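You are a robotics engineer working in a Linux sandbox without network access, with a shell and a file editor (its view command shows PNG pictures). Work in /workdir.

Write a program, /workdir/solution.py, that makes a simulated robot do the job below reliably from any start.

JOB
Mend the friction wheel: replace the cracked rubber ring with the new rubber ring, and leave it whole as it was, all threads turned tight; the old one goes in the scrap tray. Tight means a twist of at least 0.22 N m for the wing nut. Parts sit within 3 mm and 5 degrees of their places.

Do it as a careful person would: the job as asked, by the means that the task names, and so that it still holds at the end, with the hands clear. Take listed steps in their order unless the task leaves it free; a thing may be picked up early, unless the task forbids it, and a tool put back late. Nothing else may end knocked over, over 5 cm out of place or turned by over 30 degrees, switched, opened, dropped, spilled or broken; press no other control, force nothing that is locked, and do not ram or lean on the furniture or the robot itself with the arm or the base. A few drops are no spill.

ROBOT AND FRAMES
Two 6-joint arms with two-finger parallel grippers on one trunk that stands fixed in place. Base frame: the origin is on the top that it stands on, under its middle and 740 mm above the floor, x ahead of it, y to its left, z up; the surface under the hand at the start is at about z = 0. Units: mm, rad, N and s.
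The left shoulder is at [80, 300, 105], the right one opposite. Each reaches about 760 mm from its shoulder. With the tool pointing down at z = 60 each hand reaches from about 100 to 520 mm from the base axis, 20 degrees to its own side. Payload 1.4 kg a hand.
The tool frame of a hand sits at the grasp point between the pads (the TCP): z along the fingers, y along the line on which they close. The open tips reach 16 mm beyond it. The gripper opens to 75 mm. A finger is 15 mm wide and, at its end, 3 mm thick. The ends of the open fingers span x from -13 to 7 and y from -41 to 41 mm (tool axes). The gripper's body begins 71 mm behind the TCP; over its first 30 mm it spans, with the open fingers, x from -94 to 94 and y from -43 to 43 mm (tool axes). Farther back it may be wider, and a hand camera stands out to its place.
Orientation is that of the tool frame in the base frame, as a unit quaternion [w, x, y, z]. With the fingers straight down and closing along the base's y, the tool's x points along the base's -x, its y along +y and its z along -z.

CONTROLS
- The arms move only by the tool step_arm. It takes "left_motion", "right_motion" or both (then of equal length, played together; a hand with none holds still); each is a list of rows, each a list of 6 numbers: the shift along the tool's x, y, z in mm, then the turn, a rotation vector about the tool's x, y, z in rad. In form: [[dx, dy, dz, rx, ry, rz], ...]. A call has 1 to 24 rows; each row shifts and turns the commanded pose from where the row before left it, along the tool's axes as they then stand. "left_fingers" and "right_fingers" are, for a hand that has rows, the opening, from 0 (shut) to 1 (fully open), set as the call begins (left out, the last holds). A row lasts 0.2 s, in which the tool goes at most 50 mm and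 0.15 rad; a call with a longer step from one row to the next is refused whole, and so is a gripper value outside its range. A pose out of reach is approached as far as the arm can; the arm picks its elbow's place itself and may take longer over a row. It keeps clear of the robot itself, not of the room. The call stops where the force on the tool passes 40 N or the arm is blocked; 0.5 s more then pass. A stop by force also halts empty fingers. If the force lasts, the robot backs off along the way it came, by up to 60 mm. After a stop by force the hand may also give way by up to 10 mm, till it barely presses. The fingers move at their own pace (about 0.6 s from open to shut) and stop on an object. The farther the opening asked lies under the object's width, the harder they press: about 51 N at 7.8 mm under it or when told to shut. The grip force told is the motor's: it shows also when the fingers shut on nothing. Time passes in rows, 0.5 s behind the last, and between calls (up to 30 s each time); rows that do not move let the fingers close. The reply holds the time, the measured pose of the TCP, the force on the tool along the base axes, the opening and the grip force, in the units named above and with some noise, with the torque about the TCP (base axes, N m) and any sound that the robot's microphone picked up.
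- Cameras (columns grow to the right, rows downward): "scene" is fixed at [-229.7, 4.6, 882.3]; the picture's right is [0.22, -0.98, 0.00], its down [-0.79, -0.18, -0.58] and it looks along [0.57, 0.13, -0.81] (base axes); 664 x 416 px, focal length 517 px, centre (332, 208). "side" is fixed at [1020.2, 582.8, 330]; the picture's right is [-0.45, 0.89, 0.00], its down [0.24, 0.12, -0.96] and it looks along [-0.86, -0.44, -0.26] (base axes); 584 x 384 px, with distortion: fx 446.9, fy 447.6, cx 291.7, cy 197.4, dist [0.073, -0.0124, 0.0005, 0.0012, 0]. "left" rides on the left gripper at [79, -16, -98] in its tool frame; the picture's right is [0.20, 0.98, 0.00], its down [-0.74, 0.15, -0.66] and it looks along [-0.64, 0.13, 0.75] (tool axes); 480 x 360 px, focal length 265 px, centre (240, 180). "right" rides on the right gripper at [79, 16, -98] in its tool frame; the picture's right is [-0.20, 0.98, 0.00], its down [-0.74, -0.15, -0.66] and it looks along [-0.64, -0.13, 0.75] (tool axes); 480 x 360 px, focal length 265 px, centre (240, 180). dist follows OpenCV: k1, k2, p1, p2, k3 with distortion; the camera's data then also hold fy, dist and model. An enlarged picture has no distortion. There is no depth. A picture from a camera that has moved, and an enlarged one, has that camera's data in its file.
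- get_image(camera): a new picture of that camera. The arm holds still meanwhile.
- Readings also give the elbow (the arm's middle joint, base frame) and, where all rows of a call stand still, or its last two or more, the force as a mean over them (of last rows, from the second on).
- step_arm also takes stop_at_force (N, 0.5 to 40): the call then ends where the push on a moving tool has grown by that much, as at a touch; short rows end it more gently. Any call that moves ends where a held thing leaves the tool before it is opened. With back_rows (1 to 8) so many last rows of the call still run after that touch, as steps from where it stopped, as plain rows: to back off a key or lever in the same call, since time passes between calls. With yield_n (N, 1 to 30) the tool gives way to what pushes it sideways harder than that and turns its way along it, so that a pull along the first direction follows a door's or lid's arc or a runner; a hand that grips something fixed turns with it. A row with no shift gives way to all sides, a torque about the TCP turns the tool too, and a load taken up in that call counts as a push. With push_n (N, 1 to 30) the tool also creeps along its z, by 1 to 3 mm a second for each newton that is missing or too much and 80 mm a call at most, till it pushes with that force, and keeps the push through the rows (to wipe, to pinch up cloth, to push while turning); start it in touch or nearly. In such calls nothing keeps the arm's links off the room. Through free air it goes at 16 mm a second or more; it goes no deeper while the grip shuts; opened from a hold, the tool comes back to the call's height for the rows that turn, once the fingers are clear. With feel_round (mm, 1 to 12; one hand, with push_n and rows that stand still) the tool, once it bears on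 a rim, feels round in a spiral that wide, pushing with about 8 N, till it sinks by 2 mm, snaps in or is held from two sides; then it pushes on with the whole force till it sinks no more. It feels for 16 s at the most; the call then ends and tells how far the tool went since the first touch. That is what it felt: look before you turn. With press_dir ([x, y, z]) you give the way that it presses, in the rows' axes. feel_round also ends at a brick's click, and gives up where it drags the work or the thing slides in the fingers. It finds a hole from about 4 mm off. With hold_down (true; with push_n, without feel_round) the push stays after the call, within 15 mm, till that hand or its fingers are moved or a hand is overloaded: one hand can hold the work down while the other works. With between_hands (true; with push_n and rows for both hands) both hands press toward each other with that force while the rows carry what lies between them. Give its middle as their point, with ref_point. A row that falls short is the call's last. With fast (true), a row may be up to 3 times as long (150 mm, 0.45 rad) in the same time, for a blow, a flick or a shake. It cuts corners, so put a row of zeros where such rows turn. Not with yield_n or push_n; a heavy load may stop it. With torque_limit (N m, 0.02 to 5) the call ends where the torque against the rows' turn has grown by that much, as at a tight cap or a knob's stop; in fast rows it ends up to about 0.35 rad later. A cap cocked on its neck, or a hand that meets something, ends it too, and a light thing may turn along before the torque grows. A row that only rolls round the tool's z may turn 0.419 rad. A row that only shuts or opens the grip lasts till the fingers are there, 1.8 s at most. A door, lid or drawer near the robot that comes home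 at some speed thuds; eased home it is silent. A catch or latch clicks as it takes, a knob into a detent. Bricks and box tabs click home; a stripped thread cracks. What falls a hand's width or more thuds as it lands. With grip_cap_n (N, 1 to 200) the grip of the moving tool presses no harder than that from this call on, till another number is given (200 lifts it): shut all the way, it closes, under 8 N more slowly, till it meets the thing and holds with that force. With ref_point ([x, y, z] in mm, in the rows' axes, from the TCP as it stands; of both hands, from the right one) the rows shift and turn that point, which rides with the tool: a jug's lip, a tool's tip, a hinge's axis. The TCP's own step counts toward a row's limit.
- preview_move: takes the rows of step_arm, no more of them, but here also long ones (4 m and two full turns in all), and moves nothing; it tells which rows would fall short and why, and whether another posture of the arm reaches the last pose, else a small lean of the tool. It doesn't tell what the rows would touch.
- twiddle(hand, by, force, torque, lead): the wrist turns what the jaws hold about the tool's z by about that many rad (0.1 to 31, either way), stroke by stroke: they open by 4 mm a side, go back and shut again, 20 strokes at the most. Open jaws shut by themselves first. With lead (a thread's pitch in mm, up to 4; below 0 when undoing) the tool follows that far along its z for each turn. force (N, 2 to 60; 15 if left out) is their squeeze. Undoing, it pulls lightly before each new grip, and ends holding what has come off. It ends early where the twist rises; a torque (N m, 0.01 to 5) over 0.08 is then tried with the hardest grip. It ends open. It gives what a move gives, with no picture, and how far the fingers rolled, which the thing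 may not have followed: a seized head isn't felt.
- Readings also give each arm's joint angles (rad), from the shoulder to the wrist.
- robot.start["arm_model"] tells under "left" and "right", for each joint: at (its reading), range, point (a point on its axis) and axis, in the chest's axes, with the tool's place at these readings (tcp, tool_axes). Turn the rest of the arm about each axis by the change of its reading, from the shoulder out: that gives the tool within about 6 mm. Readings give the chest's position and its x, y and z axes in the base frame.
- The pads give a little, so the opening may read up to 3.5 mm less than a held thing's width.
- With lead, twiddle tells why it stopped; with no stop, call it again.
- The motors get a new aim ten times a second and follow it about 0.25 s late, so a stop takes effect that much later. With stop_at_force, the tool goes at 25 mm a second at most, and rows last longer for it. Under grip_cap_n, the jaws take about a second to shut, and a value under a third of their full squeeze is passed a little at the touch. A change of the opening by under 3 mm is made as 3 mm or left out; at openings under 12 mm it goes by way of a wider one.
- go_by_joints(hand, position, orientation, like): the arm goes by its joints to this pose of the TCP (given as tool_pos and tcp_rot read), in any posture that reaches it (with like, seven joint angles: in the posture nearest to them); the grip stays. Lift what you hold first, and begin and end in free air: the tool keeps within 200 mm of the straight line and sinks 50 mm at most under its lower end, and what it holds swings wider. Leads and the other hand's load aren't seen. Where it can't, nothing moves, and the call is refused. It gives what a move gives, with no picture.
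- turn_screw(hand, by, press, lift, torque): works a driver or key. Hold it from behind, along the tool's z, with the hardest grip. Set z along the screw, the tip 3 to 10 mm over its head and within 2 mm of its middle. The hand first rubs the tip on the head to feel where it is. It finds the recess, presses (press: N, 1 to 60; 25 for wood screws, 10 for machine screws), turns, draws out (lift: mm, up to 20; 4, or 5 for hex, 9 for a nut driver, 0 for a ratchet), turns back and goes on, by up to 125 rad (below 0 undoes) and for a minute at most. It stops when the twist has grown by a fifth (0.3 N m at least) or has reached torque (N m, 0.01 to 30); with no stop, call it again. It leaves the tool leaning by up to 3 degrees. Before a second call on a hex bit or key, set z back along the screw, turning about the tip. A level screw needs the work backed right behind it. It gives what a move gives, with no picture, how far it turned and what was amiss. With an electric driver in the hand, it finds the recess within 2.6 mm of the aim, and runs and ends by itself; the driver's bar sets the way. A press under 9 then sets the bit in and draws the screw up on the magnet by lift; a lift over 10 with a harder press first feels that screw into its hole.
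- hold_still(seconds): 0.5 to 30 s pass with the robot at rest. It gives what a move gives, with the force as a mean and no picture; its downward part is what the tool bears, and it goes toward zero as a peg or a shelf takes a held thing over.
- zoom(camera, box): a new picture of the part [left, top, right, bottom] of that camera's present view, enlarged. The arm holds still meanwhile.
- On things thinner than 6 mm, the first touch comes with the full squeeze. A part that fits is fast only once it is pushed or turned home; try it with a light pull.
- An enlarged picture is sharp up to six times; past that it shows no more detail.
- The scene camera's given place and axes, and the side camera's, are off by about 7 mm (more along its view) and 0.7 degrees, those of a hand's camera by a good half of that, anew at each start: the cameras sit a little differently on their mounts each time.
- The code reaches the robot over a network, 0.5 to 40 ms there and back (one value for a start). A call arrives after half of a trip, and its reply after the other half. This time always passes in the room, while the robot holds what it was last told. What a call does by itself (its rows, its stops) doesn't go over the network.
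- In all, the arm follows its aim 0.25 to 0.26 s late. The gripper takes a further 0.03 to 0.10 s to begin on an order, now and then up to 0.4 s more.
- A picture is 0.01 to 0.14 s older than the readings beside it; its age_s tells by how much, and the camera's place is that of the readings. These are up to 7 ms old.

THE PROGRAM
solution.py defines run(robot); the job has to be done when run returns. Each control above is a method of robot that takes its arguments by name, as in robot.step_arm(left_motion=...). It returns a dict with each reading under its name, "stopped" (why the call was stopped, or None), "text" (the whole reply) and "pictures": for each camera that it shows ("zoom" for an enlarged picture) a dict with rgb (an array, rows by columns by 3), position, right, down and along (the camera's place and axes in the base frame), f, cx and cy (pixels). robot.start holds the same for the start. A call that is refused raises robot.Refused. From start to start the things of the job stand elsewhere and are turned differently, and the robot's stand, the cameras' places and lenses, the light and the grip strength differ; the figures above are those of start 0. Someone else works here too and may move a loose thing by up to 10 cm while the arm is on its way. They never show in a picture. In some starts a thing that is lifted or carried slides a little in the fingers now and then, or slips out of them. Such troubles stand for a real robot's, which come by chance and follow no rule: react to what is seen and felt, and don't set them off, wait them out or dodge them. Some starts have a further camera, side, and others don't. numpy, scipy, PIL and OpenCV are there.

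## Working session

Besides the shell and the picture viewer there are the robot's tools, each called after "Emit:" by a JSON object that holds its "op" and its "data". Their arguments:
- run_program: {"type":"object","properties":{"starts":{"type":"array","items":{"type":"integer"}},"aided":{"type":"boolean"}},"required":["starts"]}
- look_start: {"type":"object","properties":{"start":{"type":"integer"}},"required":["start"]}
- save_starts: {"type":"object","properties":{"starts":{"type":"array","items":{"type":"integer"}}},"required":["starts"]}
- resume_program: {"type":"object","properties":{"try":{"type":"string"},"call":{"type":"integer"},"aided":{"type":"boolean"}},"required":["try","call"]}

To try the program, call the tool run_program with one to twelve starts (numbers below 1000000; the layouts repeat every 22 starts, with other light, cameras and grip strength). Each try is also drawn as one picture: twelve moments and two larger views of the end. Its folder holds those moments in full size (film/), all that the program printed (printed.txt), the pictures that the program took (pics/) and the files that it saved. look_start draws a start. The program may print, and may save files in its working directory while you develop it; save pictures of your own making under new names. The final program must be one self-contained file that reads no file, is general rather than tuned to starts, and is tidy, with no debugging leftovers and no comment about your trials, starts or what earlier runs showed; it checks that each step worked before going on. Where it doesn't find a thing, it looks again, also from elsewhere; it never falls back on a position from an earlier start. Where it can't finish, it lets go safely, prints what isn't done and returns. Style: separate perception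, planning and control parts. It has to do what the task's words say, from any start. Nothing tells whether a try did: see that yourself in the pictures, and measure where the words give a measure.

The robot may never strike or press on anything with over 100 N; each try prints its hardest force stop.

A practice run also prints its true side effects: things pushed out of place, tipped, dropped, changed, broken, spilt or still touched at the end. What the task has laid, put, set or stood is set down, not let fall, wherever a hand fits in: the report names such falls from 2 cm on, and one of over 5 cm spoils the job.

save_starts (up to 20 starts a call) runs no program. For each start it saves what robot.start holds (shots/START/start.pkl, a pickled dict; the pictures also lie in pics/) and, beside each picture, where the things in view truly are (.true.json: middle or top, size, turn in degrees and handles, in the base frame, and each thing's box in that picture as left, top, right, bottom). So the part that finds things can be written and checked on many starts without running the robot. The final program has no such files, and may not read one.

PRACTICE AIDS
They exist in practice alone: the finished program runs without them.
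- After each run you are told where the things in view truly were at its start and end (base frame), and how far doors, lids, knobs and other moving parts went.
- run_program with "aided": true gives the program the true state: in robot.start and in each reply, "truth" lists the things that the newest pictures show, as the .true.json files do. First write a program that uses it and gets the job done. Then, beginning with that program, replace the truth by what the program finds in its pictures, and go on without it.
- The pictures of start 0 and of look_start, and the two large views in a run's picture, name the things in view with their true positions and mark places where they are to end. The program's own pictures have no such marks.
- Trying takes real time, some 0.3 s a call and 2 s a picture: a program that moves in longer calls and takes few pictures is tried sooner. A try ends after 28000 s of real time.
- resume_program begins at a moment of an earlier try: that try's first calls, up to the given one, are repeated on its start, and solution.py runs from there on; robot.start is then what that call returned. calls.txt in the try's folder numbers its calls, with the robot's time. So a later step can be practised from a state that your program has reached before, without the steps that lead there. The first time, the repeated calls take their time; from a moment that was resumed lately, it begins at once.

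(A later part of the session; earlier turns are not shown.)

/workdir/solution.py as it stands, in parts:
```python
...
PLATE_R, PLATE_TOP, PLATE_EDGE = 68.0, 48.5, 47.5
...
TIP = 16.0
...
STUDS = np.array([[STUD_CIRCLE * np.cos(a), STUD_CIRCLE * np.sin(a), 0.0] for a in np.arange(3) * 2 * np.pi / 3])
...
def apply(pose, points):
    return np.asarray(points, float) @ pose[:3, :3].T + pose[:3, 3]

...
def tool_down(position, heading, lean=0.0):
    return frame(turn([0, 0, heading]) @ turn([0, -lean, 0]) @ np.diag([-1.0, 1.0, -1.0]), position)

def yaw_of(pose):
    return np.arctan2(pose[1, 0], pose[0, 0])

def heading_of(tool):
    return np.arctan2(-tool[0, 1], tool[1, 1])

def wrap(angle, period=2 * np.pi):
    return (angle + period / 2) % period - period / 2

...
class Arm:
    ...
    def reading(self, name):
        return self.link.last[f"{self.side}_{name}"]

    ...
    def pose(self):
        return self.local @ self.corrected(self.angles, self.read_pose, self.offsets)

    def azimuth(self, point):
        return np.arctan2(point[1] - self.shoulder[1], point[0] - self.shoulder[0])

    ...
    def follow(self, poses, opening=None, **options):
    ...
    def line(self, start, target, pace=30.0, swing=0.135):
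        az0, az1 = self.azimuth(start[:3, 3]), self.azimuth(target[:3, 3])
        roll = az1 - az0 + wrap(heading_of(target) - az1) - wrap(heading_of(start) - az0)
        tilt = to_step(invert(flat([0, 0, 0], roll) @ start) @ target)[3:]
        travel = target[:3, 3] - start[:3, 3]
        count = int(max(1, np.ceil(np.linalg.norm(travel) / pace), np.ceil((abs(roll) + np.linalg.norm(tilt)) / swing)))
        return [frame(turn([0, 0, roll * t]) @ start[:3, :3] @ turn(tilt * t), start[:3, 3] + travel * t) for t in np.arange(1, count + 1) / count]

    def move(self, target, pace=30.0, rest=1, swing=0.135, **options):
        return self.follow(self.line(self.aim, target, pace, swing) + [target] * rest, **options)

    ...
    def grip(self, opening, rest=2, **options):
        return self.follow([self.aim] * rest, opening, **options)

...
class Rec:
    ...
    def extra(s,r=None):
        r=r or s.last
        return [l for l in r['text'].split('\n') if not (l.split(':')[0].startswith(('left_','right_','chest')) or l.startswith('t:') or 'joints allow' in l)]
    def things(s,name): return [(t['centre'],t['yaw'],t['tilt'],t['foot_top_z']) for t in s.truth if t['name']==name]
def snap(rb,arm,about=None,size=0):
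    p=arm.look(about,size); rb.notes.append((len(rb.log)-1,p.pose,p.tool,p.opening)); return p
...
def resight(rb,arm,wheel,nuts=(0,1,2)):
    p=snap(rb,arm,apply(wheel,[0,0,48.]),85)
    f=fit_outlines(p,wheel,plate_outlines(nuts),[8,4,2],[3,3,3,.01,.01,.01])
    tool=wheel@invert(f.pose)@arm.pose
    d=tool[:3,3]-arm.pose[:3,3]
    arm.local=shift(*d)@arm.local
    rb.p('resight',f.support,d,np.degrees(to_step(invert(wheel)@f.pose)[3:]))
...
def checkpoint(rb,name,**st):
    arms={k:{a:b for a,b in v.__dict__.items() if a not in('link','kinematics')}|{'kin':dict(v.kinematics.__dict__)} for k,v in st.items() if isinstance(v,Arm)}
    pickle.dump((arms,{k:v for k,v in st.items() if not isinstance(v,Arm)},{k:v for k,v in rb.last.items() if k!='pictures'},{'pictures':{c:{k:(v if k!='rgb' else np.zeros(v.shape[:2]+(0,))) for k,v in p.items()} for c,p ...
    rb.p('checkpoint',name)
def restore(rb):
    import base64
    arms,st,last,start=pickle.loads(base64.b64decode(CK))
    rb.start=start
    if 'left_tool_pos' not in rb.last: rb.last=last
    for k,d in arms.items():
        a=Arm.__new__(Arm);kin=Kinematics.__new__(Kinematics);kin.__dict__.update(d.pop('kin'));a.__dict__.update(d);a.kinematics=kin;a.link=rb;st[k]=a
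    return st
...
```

```bash
cd /workdir; cat dev/rec.py; cat dev/build.sh; cat dev/e3.py; cat dev/mt.py; cat dev/resp.py
```

```text
import pickle,time
np.set_printoptions(precision=2,suppress=True,linewidth=200)
class Rec:
    def __init__(s,robot): s.r=robot; s.log=[('start',{},robot.start)]; s.start=robot.start; s.Refused=robot.Refused; s.last=robot.start; s.out=open('out.txt','w'); s.truth=robot.start.get('truth'); s.notes=[]
    def __getattr__(s,n):
        def f(**k):
            r=getattr(s.r,n)(**k); s.log.append((n,k,r))
            if 'left_tool_pos' in r: s.last=r
            if r.get('truth'): s.truth=r['truth']
            return r
        return f
    def save(s): pickle.dump(s.log,open('log.pkl','wb')); pickle.dump(s.notes,open('notes.pkl','wb')); s.out.close()
    def p(s,*a): print(f'[{len(s.log)-1}]',*a,file=s.out,flush=True)
    def extra(s,r=None):
        r=r or s.last
        return [l for l in r['text'].split('\n') if not (l.split(':')[0].startswith(('left_','right_','chest')) or l.startswith('t:') or 'joints allow' in l)]
    def things(s,name): return [(t['centre'],t['yaw'],t['tilt'],t['foot_top_z']) for t in s.truth if t['name']==name]
def snap(rb,arm,about=None,size=0):
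    p=arm.look(about,size); rb.notes.append((len(rb.log)-1,p.pose,p.tool,p.opening)); return p
def setup(rb,h,W):
    arm=Arm(rb,h); sg=1 if h=='left' else -1
    arm.move(tool_down([270,sg*330,120],0),opening=75)
    f=arm.calibrate_camera(); rb.p('cam',f.support,arm.camera[:3,3])
    az=arm.azimuth(W); wheel=None
    arm.move(tool_down([W[0],W[1],110],az),opening=30)
    for yaw,z,lean in [(0,105,0),(0.9,100,0),(1.7,100,0),(0,115,0.3),(-0.9,100,0),(-1.7,100,0)]:
        arm.move(tool_down([W[0],W[1],z],az+yaw,lean),rest=2)
        p=snap(rb,arm,np.array([W[0],W[1],48.]),85)
        f=find_wheel(p,W)
        if wheel is None: wheel=f.pose
        k=np.round(wrap(yaw_of(wheel)-yaw_of(f.pose))/(2*np.pi/3))
        seen=f.pose@flat([0,0,0],k*2*np.pi/3)
        arm.sightings.append((arm.angles,arm.read_pose,invert(p.pose)@seen))
        rb.p('wheel',f.support,seen[:3,3],np.degrees(yaw_of(seen)))
    wheel=arm.calibrate_joints(flat([*wheel[:2,3],0],yaw_of(wheel)))
    rb.p('offsets',np.degrees(arm.offsets),'wheel',wheel[:3,3],np.degrees(yaw_of(wheel)),arm.local[2,3],'rms',arm.debug.std(0))
    return arm,wheel
def resight(rb,arm,wheel,nuts=(0,1,2)):
    p=snap(rb,arm,apply(wheel,[0,0,48.]),85)
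    f=fit_outlines(p,wheel,plate_outlines(nuts),[8,4,2],[3,3,3,.01,.01,.01])
    tool=wheel@invert(f.pose)@arm.pose
    d=tool[:3,3]-arm.pose[:3,3]
    arm.local=shift(*d)@arm.local
    rb.p('resight',f.support,d,np.degrees(to_step(invert(wheel)@f.pose)[3:]))
def run(robot):
    rb=Rec(robot);t=time.time()
    try: main(rb)
    finally: rb.p('real',time.time()-t); rb.save()

def checkpoint(rb,name,**st):
    arms={k:{a:b for a,b in v.__dict__.items() if a not in('link','kinematics')}|{'kin':dict(v.kinematics.__dict__)} for k,v in st.items() if isinstance(v,Arm)}
    pickle.dump((arms,{k:v for k,v in st.items() if not isinstance(v,Arm)},{k:v for k,v in rb.last.items() if k!='pictures'},{'pictures':{c:{k:(v if k!='rgb' else np.zeros(v.shape[:2]+(0,))) for k,v in p.items()} for c,p in rb.start['pictures'].items()}}),open(f'ck_{name}.pkl','wb'))
    rb.p('checkpoint',name)
def restore(rb):
    import base64
    arms,st,last,start=pickle.loads(base64.b64decode(CK))
    rb.start=start
    if 'left_tool_pos' not in rb.last: rb.last=last
    for k,d in arms.items():
        a=Arm.__new__(Arm);kin=Kinematics.__new__(Kinematics);kin.__dict__.update(d.pop('kin'));a.__dict__.update(d);a.kinematics=kin;a.link=rb;st[k]=a
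    return st
#!/bin/bash
# build.sh exp.py [checkpoint.pkl]
cd /workdir
cat dev/lib.py dev/rec.py > solution.py
[ -n "$2" ] && echo "CK='$(base64 -w0 $2)'" >> solution.py
cat $1 >> solution.py
python3 -m py_compile solution.py
def nut(rb,s):
    return min(rb.things('wing nut'),key=lambda t:np.linalg.norm(np.array(t[0][:2])-s[:2]))
def main(rb):
    W=np.array(rb.things('clamp plate')[0][0]); h='left' if W[1]>0 else 'right'
    arm,wheel=setup(rb,h,W)
    checkpoint(rb,'cal',arm=arm,wheel=wheel)
    wing=np.radians(rb.things('wing nut')[0][1])
    k=0
    s=apply(wheel,STUDS[k]); az=arm.azimuth(s)
    hd=az+wrap(wing-az,np.pi)
    arm.move(tool_down(s+[0,0,100],hd),opening=30)
    arm.move(tool_down(s+[0,0,92],hd))
    resight(rb,arm,wheel)
    z=PLATE_TOP+TIP+3
    arm.move(tool_down(s+[0,0,z],hd),pace=8)
    rb.p(arm.settle(tool_down(s+[0,0,z],hd)))
    def st(tag): rb.p(tag,rb.last['t'],rb.last['stopped'],'o',arm.opening,'F',arm.force,'T',arm.reading('wrist_torque'),'p',arm.pose[:3,3]-s,'h %.1f'%np.degrees(wrap(heading_of(arm.pose)-az)),nut(rb,s),rb.extra())
    arm.grip(0,rest=4);st('grip')
    a=hd
    for i in range(10):
        a+=0.06
        arm.move(tool_down(s+[0,0,z],a),rest=2);st('undo')
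    end=az+np.pi/2
    arm.move(tool_down(s+[0,0,z],end),swing=0.3,fast=True);st('end')
    for i in range(18):
        up=tool_down(s+[0,0,z+5],end);back=tool_down(s+[0,0,z+5],end-np.pi)
        low=tool_down(s+[0,0,z],end-np.pi)
        arm.follow([arm.aim,arm.aim,up]+arm.line(up,back,swing=0.4)+[low,low],opening=44,fast=True);st('back')
        if i%3==0: snap(rb,arm,s+[0,0,z-8],35)
        z+=0.625
        arm.follow([low]*3+arm.line(low,tool_down(s+[0,0,z+1],end),swing=0.32),opening=0,fast=True);st('fwd')
        if i>=8:
            arm.move(tool_down(s+[0,0,z+7],end));st('pull')
            if arm.pose[2,3]>z+4: break
            arm.move(tool_down(s+[0,0,z],end))
    snap(rb,arm,s+[0,0,z-8],35)
    arm.move(tool_down(s+[0,0,100],end),pace=8);st('lift')
    snap(rb,arm,apply(arm.pose,[0,0,10]),35)
    snap(rb,arm,s+[0,0,55],25)
    checkpoint(rb,'off',arm=arm,wheel=wheel)
import cv2,sys,numpy as np
# usage: mt.py out cols files...
out=sys.argv[1];cols=int(sys.argv[2]);fs=sys.argv[3:]
ims=[cv2.imread(f) for f in fs]
h=max(i.shape[0] for i in ims);w=max(i.shape[1] for i in ims)
rows=(len(ims)+cols-1)//cols
M=np.zeros((rows*h,cols*w,3),np.uint8)
for k,(i,f) in enumerate(zip(ims,fs)):
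    y,x=k//cols*h,k%cols*w
    M[y:y+i.shape[0],x:x+i.shape[1]]=i
    cv2.putText(M,f.split('/')[-1][:-4],(x+3,y+14),0,0.5,(0,0,255),1)
cv2.imwrite(out,M)
import pickle,sys
sys.path.insert(0,'dev')
from lib import *
np.set_printoptions(precision=2,suppress=True,linewidth=200)
L=pickle.load(open(sys.argv[1]+'/log.pkl','rb'));h=sys.argv[2];a,b=int(sys.argv[3]),int(sys.argv[4])
def P(r):
    w,x,y,z=r[h+'_tcp_rot'];return frame(Rotation.from_quat([x,y,z,w]).as_matrix(),r[h+'_tool_pos'])
cmd=P(L[0][2]);last=L[0][2]
for i,(n,k,r) in enumerate(L):
    if n=='step_arm' and h+'_motion' in k:
        c0=cmd
        for row in k[h+'_motion']: cmd=cmd@from_step(np.array(row))
        if a<=i<=b: print(i,len(k[h+'_motion']),'dt %.1f'%(r['t']-last['t']),'dc',cmd[:3,3]-c0[:3,3],'dm',P(r)[:3,3]-P(last)[:3,3],'m-c',P(r)[:3,3]-cmd[:3,3],np.degrees(to_step(P(r)@invert(cmd))[3:]).round(1),'dq',((np.array(r[h+'_joint angles'])-last[h+'_joint angles'])*1000).round().astype(int)[[0,1,3,4,5,6]],r[h+'_contact_force'])
    if h+'_tool_pos' in r: last=r
```

View /workdir/start0/pics/000_scene.png

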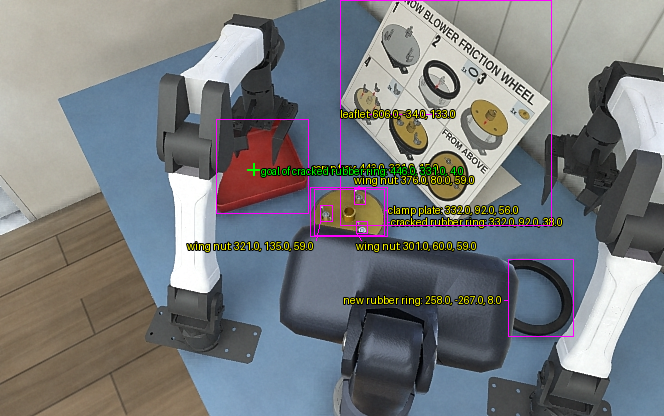

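```bash
cd /workdir; ls runs/007_start14 runs/007_start14/pics runs/007_start14/film; cat runs/007_start14/out.txt | cut -c1-260 | tail -70; cat shots/14/pics/*scene*.true.json | head -c 3000
```

```text
runs/007_start14:
calls.txt
ck_cal.pkl
ck_off.pkl
film
film.png
log.pkl
notes.pkl
out.txt
pics
printed.txt
solution.py

runs/007_start14/film:
00_0s.png
01_15s.png
02_27s.png
03_37s.png
04_49s.png
05_63s.png
06_84s.png
07_98s.png
08_112s.png
09_129s.png
10_147s.png
11_163s.png

runs/007_start14/pics:
000_left.json
000_left.png
000_right.json
000_right.png
000_scene.json
000_scene.png
000_side.json
000_side.png
002_zoom.json
002_zoom.png
006_zoom.json
006_zoom.png
008_zoom.json
008_zoom.png
010_zoom.json
010_zoom.png
013_zoom.json
013_zoom.png
015_zoom.json
015_zoom.png
018_zoom.json
018_zoom.png
023_zoom.json
023_zoom.png
048_zoom.json
048_zoom.png
058_zoom.json
058_zoom.png
068_zoom.json
068_zoom.png
080_zoom.json
080_zoom.png
096_zoom.json
096_zoom.png
105_zoom.json
105_zoom.png
107_zoom.json
107_zoom.png
108_zoom.json
108_zoom.png
[2] cam [12 12 12 12 10 12 11 11] [ 77.68 -16.17 -96.23]
[5] wheel [122  40  31  28  28  31] [336.8   83.74   0.45] 108.30026776246463
[7] wheel [116  38  17  24  27   4] [339.95  86.35   0.01] 108.52078297134851
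[9] wheel [111  36  24   6  29  28] [341.17  88.68   0.4 ] 108.74196693866907
[11] wheel [107  48  34  28  29  30] [337.94  80.12   3.99] 108.77787386308624
[13] wheel [127  48  38  27  17  26] [334.92  84.08   2.37] 108.44488422647508
[15] wheel [125  48  33  26  28  28] [335.89  85.41   4.37] 108.25554089284947
[15] offsets [-0.74 -0.41  1.18  1.96 -1.59 -4.02] wheel [322.04  94.46   0.  ] 105.07260580292356 0.0829103669702678 rms [0.68 0.87 1.06 0.41 0.78 0.68]
[15] checkpoint cal
[19] resight [94 48 36 28  0 19] [ 0.3  -0.19  1.87] [ 0.11  0.11 -0.04]
[26] (5, array([-0.77, -0.19, -0.45]))
[27] grip 36.3 None o 15.0 F [-0.4 -0.6 -1.2] T [0.01, -0.02, -0.02] p [ 0.2   0.87 68.14] h 77.9 ([321.0, 135.0, 59.0], -135.0, 0, [49.0, 69.0]) []
[28] undo 37.4 None o 15.0 F [0.1 0.  0.1] T [-0.02, 0.03, -0.13] p [ 0.14  0.75 68.39] h 80.0 ([321.0, 135.0, 59.0], -135.0, 0, [49.0, 69.0]) []
[29] undo 38.6 None o 14.8 F [ 1.4 -1.2  0.8] T [0.04, 0.04, -0.09] p [ 0.29  0.81 68.67] h 83.4 ([321.0, 135.0, 59.0], -135.0, 0, [49.0, 69.0]) []
[30] undo 39.7 None o 14.6 F [1.1 0.3 1.7] T [0.01, 0.02, -0.09] p [-0.15  0.34 68.77] h 87.1 ([321.0, 135.0, 59.0], -135.0, 0, [49.0, 69.0]) []
[31] undo 40.9 None o 14.4 F [ 1.4 -0.8  0.9] T [0.01, -0.02, 0.0] p [-0.03  0.33 68.92] h 90.8 ([321.0, 135.0, 59.0], -135.0, 0, [49.0, 69.0]) []
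[32] undo 42.0 None o 14.0 F [0.1 0.  1.9] T [-0.01, 0.01, 0.02] p [-0.55 -0.01 68.86] h 95.0 ([321.0, 135.0, 59.0], -135.0, 0, [49.0, 69.0]) []
[33] undo 43.2 None o 13.9 F [ 1.  -0.4  2.1] T [0.03, 0.1, -0.1] p [-0.72 -0.28 68.89] h 97.8 ([321.0, 135.0, 59.0], -135.0, 0, [48.0, 69.0]) []
[34] undo 44.4 None o 13.9 F [2.9 0.3 1.3] T [0.1, 0.27, -0.27] p [-0.59 -0.22 68.91] h 99.8 ([321.0, 135.0, 59.0], -134.0, 0, [48.0, 69.0]) []
[35] undo 45.5 None o 13.9 F [ 1.7 -1.4  1.5] T [0.13, 0.35, -0.36] p [-0.63  0.23 69.28] h 103.4 ([321.0, 135.0, 59.0], -131.0, 0, [49.0, 69.0]) []
[36] undo 46.7 None o 13.9 F [1.8 0.7 3. ] T [0.1, 0.43, -0.32] p [-0.96 -0.05 69.27] h 107.2 ([321.0, 135.0, 59.0], -127.0, 0, [49.0, 69.0]) []
[37] undo 47.8 None o 13.9 F [1.8 0.5 1.8] T [0.06, 0.22, -0.27] p [-1.1  -0.37 69.17] h 110.7 ([321.0, 135.0, 59.0], -123.0, 0, [49.0, 69.0]) []
[38] end 49.0 None o 14.0 F [-0.8 -0.2  0.6] T [-0.01, 0.03, 0.37] p [-0.88  0.08 69.12] h 92.8 ([321.0, 135.0, 59.0], -135.0, 0, [49.0, 69.0]) []
[39] back 52.4 None o 44.0 F [ 0.4 -0.6  1.1] T [-0.02, -0.01, 0.02] p [-0.57  1.95 67.52] h -89.7 ([321.0, 135.0, 59.0], -135.0, 0, [49.0, 69.0]) []
[41] fwd 56.1 None o 14.4 F [-1.3 -2.   0.1] T [0.08, 0.11, -0.04] p [-1.63 -0.45 66.74] h 89.7 ([321.0, 135.0, 59.0], 35.0, 0, [49.0, 69.0]) []
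[42] back 59.6 None o 44.4 F [-0.1 -0.2  0.4] T [-0.04, 0.0, 0.0] p [ 0.13  1.29 67.94] h -89.5 ([321.0, 135.0, 59.0], 35.0, 0, [49.0, 69.0]) []
[43] fwd 63.1 None o 14.4 F [ 2.8 -3.1  0. ] T [0.15, 0.1, -0.1] p [-1.5  -0.92 67.84] h 89.5 ([321.0, 135.0, 60.0], -145.0, 0, [50.0, 70.0]) []
[44] back 66.5 None o 44.4 F [ 0.4 -0.8  0.3] T [0.02, 0.01, 0.0] p [-0.75  1.57 68.96] h -89.4 ([321.0, 135.0, 60.0], -145.0, 0, [50.0, 70.0]) []
[45] fwd 70.2 None o 14.6 F [-0.3  1.  -0.5] T [0.09, 0.0, -0.05] p [-2.24 -1.71 67.17] h 89.6 ([321.0, 135.0, 60.0], 35.0, 0, [50.0, 70.0]) []
[46] back 73.6 None o 44.4 F [ 1.1 -0.6  1.2] T [0.03, 0.05, 0.0] p [-1.14  1.69 68.45] h -89.5 ([321.0, 135.0, 60.0], 35.0, 0, [50.0, 70.0]) []
[48] fwd 77.1 None o 14.4 F [ 3.3 -1.9  0.5] T [0.05, 0.41, -0.05] p [-0.8  -0.86 68.88] h 89.6 ([321.0, 135.0, 61.0], -145.0, 0, [51.0, 71.0]) []
[49] back 80.5 None o 44.4 F [ 1.  -0.5 -0.2] T [0.04, 0.0, -0.04] p [-1.27  2.12 69.03] h -89.7 ([321.0, 135.0, 61.0], -145.0, 0, [51.0, 71.0]) []
[50] fwd 83.9 None o 14.4 F [ 1.5 -2.3  0.3] T [0.04, 0.02, -0.08] p [-1.31 -1.16 68.71] h 89.3 ([321.0, 135.0, 62.0], 35.0, 0, [52.0, 72.0]) []
[51] back 87.3 None o 44.4 F [-0.2 -0.7  0.3] T [0.0, 0.03, -0.01] p [-0.05  2.7  70.72] h -89.5 ([321.0, 135.0, 62.0], 35.0, 0, [52.0, 72.0]) []
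[52] fwd 90.8 None o 14.6 F [ 1.7 -2.7 -1.1] T [0.13, 0.08, -0.06] p [-1.38 -1.26 69.32] h 89.5 ([321.0, 135.0, 62.0], -145.0, 0, [52.0, 72.0]) []
[53] back 94.2 None o 44.5 F [ 0.3  0.3 -0.4] T [0.0, 0.0, 0.04] p [-1.56  2.24 70.47] h -89.9 ([321.0, 135.0, 62.0], -145.0, 0, [52.0, 72.0]) []
[55] fwd 97.9 None o 14.4 F [ 3.7 -1.9 -0.5] T [0.38, 0.11, -0.05] p [-1.19 -1.05 70.2 ] h 89.6 ([321.0, 135.0, 63.0], 35.0, 0, [53.0, 73.0]) []
[56] back 101.3 None o 44.4 F [0.5 0.8 0.6] T [-0.02, 0.03, 0.02] p [-1.78  3.29 71.13] h -89.8 ([321.0, 135.0, 63.0], 35.0, 0, [53.0, 73.0]) []
[57] fwd 104.8 None o 14.6 F [ 1.2 -3.4 -0.1] T [0.17, -0.04, -0.04] p [-1.38 -1.03 70.91] h 89.3 ([321.0, 135.0, 63.0], -145.0, 0, [53.0, 73.0]) []
[58] back 108.2 None o 44.5 F [ 1.1 -0.2 -0.1] T [-0.01, 0.02, -0.01] p [-1.65  2.62 70.95] h -89.8 ([321.0, 135.0, 63.0], -145.0, 0, [53.0, 73.0]) []
[59] fwd 111.8 None o 14.6 F [ 1.9 -2.2 -0.3] T [-0.05, -0.03, -0.03] p [-1.85 -1.04 71.21] h 89.3 ([321.0, 135.0, 64.0], 35.0, 0, [54.0, 74.0]) []
[60] pull 112.8 None o 14.6 F [ 0.1 -1.6 -5.2] T [-0.06, 0.06, -0.01] p [-2.53 -0.58 71.29] h 89.3 ([321.0, 135.0, 64.0], 35.0, 0, [54.0, 74.0]) []
[62] back 117.2 None o 44.5 F [ 0.6 -1.1  0. ] T [-0.01, 0.01, 0.02] p [-1.62  2.33 72.94] h -89.7 ([321.0, 135.0, 64.0], 35.0, 0, [54.0, 74.0]) []
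[64] fwd 120.6 None o 14.4 F [-0.2 -0.9 -0.1] T [0.07, 0.04, -0.07] p [-2.05 -0.85 72.6 ] h 89.5 ([321.0, 135.0, 65.0], -145.0, 0, [55.0, 75.0]) []
[65] pull 121.5 None o 14.4 F [ 0.7 -2.4 -4.4] T [0.14, 0.15, -0.04] p [-2.45 -0.58 73.05] h 89.6 ([321.0, 135.0, 65.0], -145.0, 0, [55.0, 75.0]) []
[67] back 125.9 None o 44.4 F [ 0.4 -0.1 -0.2] T [-0.03, 0.01, 0.0] p [-0.86  3.54 73.39] h -89.8 ([321.0, 135.0, 65.0], -145.0, 0, [55.0, 75.0]) []
[68] fwd 129.3 None o 14.4 F [ 2.1 -2.2  0.7] T [0.05, -0.07, -0.13] p [-2.4  -1.52 73.09] h 89.2 ([321.0, 135.0, 65.0], 35.0, 0, [55.0, 75.0]) []
[69] pull 130.2 None o 14.4 F [-0.3 -3.5 -5.7] T [0.15, 0.05, -0.01] p [-2.83 -1.35 73.34] h 89.2 ([321.0, 135.0, 65.0], 35.0, 0, [55.0, 75.0]) []
[71] back 134.6 None o 44.4 F [-0.1 -0.6  0.1] T [-0.02, 0.02, 0.0] p [-2.35  3.19 73.23] h -89.5 ([321.0, 135.0, 65.0], 35.0, 0, [55.0, 75.0]) []
[72] fwd 138.2 None o 14.6 F [ 2.  -2.9 -0.7] T [0.17, 0.01, -0.04] p [-1.93 -1.04 73.15] h 89.3 ([321.0, 135.0, 66.0], -145.0, 0, [56.0, 76.0]) []
[73] pull 139.2 None o 14.6 F [ 0.3 -2.9 -5.3] T [0.25, 0.01, -0.06] p [-2.71 -0.85 73.49] h 89.6 ([321.0, 135.0, 66.0], -145.0, 0, [56.0, 76.0]) []
[75] back 143.5 None o 44.5 F [-0.1  0.   1. ] T [0.01, 0.03, 0.0] p [-1.77  3.56 73.81] h -89.8 ([321.0, 135.0, 66.0], -145.0, 0, [56.0, 76.0]) []
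[77] fwd 147.2 None o 14.6 F [ 0.7 -0.4 -0.1] T [0.01, 0.02, -0.01] p [-2.11  2.21 75.81] h 89.9 ([321.0, 140.0, 69.0], 36.0, 1, [59.0, 79.0]) []
[78] pull 148.1 None o 14.6 F [ 0.9 -1.   0.4] T [0.0, -0.02, -0.01] p [-3.03  2.88 79.48] h 89.8 ([320.0, 140.0, 73.0], 36.0, 1, [63.0, 83.0]) []
[80] back 152.4 None o 44.5 F [0.3 0.3 0.6] T [0.02, 0.04, 0.01] p [-2.26  2.48 74.53] h -89.7 ([306.0, 151.0, 54.0], 30.0, 132, [41.0, 67.0]) []
[81] fwd 160.4 None o 12.9 F [-1.1 -0.4 -0.5] T [-0.06, -0.02, -0.05] p [ 2.05 -1.35 76.69] h 90.1 ([328.0, 130.0, 62.0], -164.0, 57, [40.0, 84.0]) []
[82] pull 161.4 None o 12.9 F [ 0.   0.  -0.9] T [-0.02, -0.04, 0.04] p [ 1.65 -1.08 81.34] h 90.0 ([328.0, 130.0, 66.0], -164.0, 57, [44.0, 88.0]) []
[84] lift 162.8 None o 12.9 F [-1.1  0.7 -0.7] T [-0.01, 0.0, 0.06] p [-2.22  1.15 96.87] h 90.1 ([323.0, 132.0, 82.0], -163.0, 58, [60.0, 104.0]) []
[86] checkpoint off
[86] real 219.281635761261
{"time_s": 0.0, "things": [{"name": "new rubber ring", "centre": [207.0, -81.0, 8.0], "size": [153.0, 151.0, 16.0], "yaw": 91.0, "tilt": 0, "foot_top_z": [0.0, 16.0], "box": [383, 266, 461, 339]}, {"name": "clamp plate", "centre": [332.0, 92.0, 56.0], "size": [136.0, 134.0, 20.0], "yaw": -135.0, "tilt": 0, "foot_top_z": [46.0, 67.0], "box": [302, 209, 368, 266]}, {"name": "wing nut", "centre": [301.0, 60.0, 59.0], "size": [36.0, 17.0, 20.0], "yaw": -135.0, "tilt": 0, "foot_top_z": [49.0, 69.0], "box": [344, 239, 358, 253]}, {"name": "wing nut", "centre": [376.0, 80.0, 59.0], "size": [36.0, 17.0, 20.0], "yaw": -135.0, "tilt": 0, "foot_top_z": [49.0, 69.0], "box": [334, 208, 347, 221]}, {"name": "wing nut", "centre": [321.0, 135.0, 59.0], "size": [36.0, 17.0, 20.0], "yaw": -135.0, "tilt": 0, "foot_top_z": [49.0, 69.0], "box": [307, 231, 320, 244]}, {"name":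 "cracked rubber ring", "centre": [332.0, 92.0, 38.0], "size": [153.0, 151.0, 16.0], "yaw": -135.0, "tilt": 0, "foot_top_z": [30.0, 46.0], "box": [299, 207, 372, 272]}, {"name": "scrap", "top": [599.0, 260.0, 4.0], "size": [194.0, 194.0], "yaw": -146.0}, {"name": "scrap tray", "centre": [599.0, 260.0, 15.0], "size": [200.0, 200.0, 30.0], "yaw": -146.0, "tilt": 0, "foot_top_z": [0.0, 30.0], "box": [232, 105, 321, 195]}, {"name": "leaflet", "centre": [624.0, -67.0, 133.0], "size": [420.0, 193.0, 265.0], "yaw": -137.0, "tilt": 0, "foot_top_z": [0.0, 265.0], "box": [314, 2, 517, 218]}]}
```

```bash
cd /workdir; python3 dev/mt.py dev/a.png 3 runs/007_start14/pics/0{06,13,18,23,96}_zoom.png runs/007_start14/pics/10{5,7,8}_zoom.png; cat runs/007_start14/calls.txt | cut -c1-150 | head -30
```

```text
1 1.8 s step_arm
2 1.8 s zoom
3 4.5 s step_arm
4 5.6 s step_arm
5 5.6 s zoom
6 8.2 s step_arm
7 8.2 s zoom
8 10.5 s step_arm
9 10.5 s zoom
10 14.7 s step_arm
11 14.7 s zoom
12 17.6 s step_arm
13 17.6 s zoom
14 19.9 s step_arm
15 20.0 s zoom
16 26.7 s step_arm
17 27.6 s step_arm
18 28.6 s step_arm
19 28.6 s zoom
20 30.2 s step_arm
21 31.0 s step_arm
22 31.7 s step_arm
23 32.5 s step_arm
24 33.2 s step_arm
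25 34.0 s step_arm
26 34.7 s step_arm
27 36.3 s step_arm
28 37.4 s step_arm
29 38.6 s step_arm
30 39.7 s step_arm
```

View /workdir/dev/a.png

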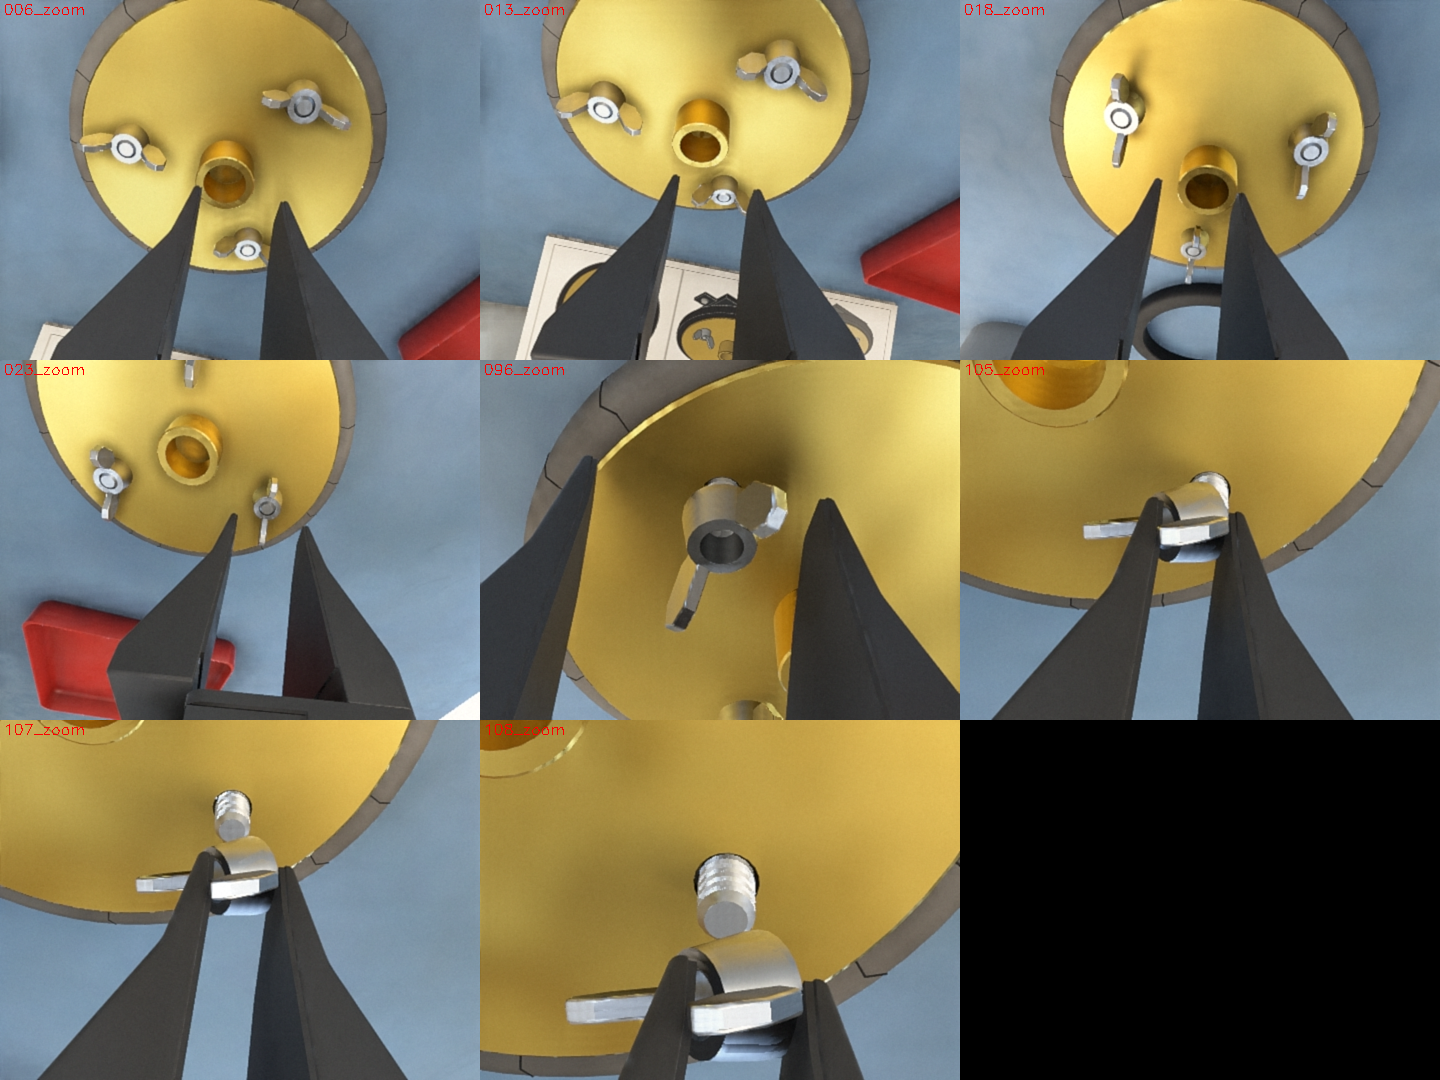

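```bash
cd /workdir; ls -la --time-style=full-iso runs/005_start*/log.pkl runs/005_start*/solution.py runs/005_start*/printed.txt; cat > dev/e4.py <<'EOF'
def nut(rb,s):
    return min(rb.things('wing nut'),key=lambda t:np.linalg.norm(np.array(t[0][:2])-s[:2]))
def main(rb):
    S=restore(rb);arm,wheel=S['arm'],S['wheel']
    rb.last=rb.hold_still(seconds=0.5)
    wing=yaw_of(wheel)
    spots=[np.array(p,float) for p in [(420,200,0),(370,230,0),(310,240,0)]]
    for k in range(3):
        s=apply(wheel,STUDS[k]); az=arm.azimuth(s)
        def st(tag): rb.p(tag,rb.last['t'],rb.last['stopped'],'o',arm.opening,'F',arm.force,'T',arm.reading('wrist_torque'),'p',arm.pose[:3,3]-s,'h %.1f'%np.degrees(wrap(heading_of(arm.pose)-az)),nut(rb,s),rb.extra())
        wing=np.radians(-135)
        hd=az+wrap(wing-az+0.2,np.pi)-0.2
        arm.move(tool_down(s+[0,0,100],hd),opening=30)
        arm.move(tool_down(s+[0,0,92],hd))
        resight(rb,arm,wheel,range(k,3))
        z=PLATE_TOP+TIP+3
        arm.move(tool_down(s+[0,0,z],hd),pace=8);st('down')
        end=az+np.pi/2+0.2
        arm.follow([arm.aim]*3+arm.line(arm.aim,tool_down(s+[0,0,z],end),swing=0.14),opening=0);st('first')
        z+=(end-hd-0.4)*1.25/2/np.pi
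        start=end-0.38-np.pi
        for i in range(16):
            up=tool_down(s+[0,0,z+5],end);back=tool_down(s+[0,0,z+5],start)
            low=tool_down(s+[0,0,z],start)
            arm.follow([arm.aim,arm.aim,up]+arm.line(up,back,swing=0.44)+[low,low],opening=44,fast=True);st('back')
            z+=0.625
            end=start+np.pi
            arm.follow([low]*3+arm.line(low,tool_down(s+[0,0,z+1],end),swing=0.4),opening=0,fast=True);st('fwd')
            if i>=9:
                z0=arm.pose[2,3]
                arm.move(tool_down(s+[0,0,z+10],end),rest=0);st('pull')
                if arm.pose[2,3]>z0+3: break
                arm.move(tool_down(s+[0,0,z],end),rest=0)
        arm.move(tool_down(s+[0,0,105],end),pace=15);st('lift')
        snap(rb,arm,apply(arm.pose,[0,0,10]),25)
        snap(rb,arm,s+[0,0,55],25)
        p=spots[k];a=arm.azimuth(p)
        arm.move(tool_down(p+[0,0,105],a),rest=0)
        arm.move(tool_down(p+[0,0,30],a),rest=0);s=p;st('over')
        for zz in (24,21,19,17,15,13):
            arm.move(tool_down(p+[0,0,zz],a),rest=0);st('down%d'%zz)
        arm.grip(30);st('open')
        arm.move(tool_down(p+[0,0,50],a),pace=15);st('up')
        snap(rb,arm,p+[0,0,10],25)
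        arm.move(tool_down(p+[0,0,105],a))
        checkpoint(rb,'n%d'%k,arm=arm,wheel=wheel,spots=spots)
EOF
dev/build.sh dev/e4.py runs/007_start14/ck_cal.pkl
```

```text
-rw-r--r-- 1 agent agent 25519393 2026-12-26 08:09:11.716466322 +0000 runs/005_start1/log.pkl
-rw-r--r-- 1 agent agent     1926 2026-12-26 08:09:08.760466322 +0000 runs/005_start1/printed.txt
-rw-r--r-- 1 agent agent     2774 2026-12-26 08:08:09.116865106 +0000 runs/005_start1/solution.py
-rw-r--r-- 1 agent agent 25520178 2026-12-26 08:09:16.912466322 +0000 runs/005_start14/log.pkl
-rw-r--r-- 1 agent agent     2074 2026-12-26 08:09:15.444466322 +0000 runs/005_start14/printed.txt
-rw-r--r-- 1 agent agent     2774 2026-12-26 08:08:10.345909913 +0000 runs/005_start14/solution.py
-rw-r--r-- 1 agent agent 25520123 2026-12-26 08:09:16.800466322 +0000 runs/005_start21/log.pkl
-rw-r--r-- 1 agent agent     2146 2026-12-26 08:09:15.356466322 +0000 runs/005_start21/printed.txt
-rw-r--r-- 1 agent agent     2774 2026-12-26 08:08:11.188758229 +0000 runs/005_start21/solution.py
-rw-r--r-- 1 agent agent 25520687 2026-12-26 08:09:11.964466322 +0000 runs/005_start4/log.pkl
-rw-r--r-- 1 agent agent     2382 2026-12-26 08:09:10.420466322 +0000 runs/005_start4/printed.txt
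-rw-r--r-- 1 agent agent     2774 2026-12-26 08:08:09.613510724 +0000 runs/005_start4/solution.py
```

Emit:
{"op": "resume_program", "data": {"try": "007_start14", "call": 15, "aided": true}}

```text
start 14: the program ran to its end; ended at 351 s after 155 calls; force stops 0; side effects: none; picture: runs/008_start14/film.png
truly, at the start (base frame, mm): new rubber ring middle [207.0, -81.0, 8.0], turned 91.0 degrees; clamp plate middle [332.0, 92.0, 56.0], turned -135.0 degrees; wing nut middle [301.0, 60.0, 59.0], turned -135.0 degrees; wing nut middle [376.0, 80.0, 59.0], turned -135.0 degrees; wing nut middle [321.0, 135.0, 59.0], turned -135.0 degrees; cracked rubber ring middle [332.0, 92.0, 38.0], turned -135.0 degrees; scrap top [599.0, 260.0, 4.0], turned -146.0 degrees; scrap tray middle [599.0, 260.0, 15.0], turned -146.0 degrees; leaflet middle [624.0, -67.0, 133.0], turned -137.0 degrees
truly, at the end (base frame, mm): new rubber ring middle [207.0, -81.0, 8.0], turned 91.0 degrees; clamp plate middle [332.0, 92.0, 56.0], turned -135.0 degrees; wing nut middle [381.0, 223.0, 10.0], turned -32.0 degrees; wing nut middle [318.0, 232.0, 10.0], turned -34.0 degrees; wing nut middle [432.0, 196.0, 10.0], turned -37.0 degrees; cracked rubber ring middle [332.0, 92.0, 38.0], turned -135.0 degrees; scrap top [599.0, 260.0, 4.0], turned -146.0 degrees; scrap tray middle [599.0, 260.0, 15.0], turned -146.0 degrees; leaflet middle [624.0, -67.0, 133.0], turned -137.0 degrees
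```

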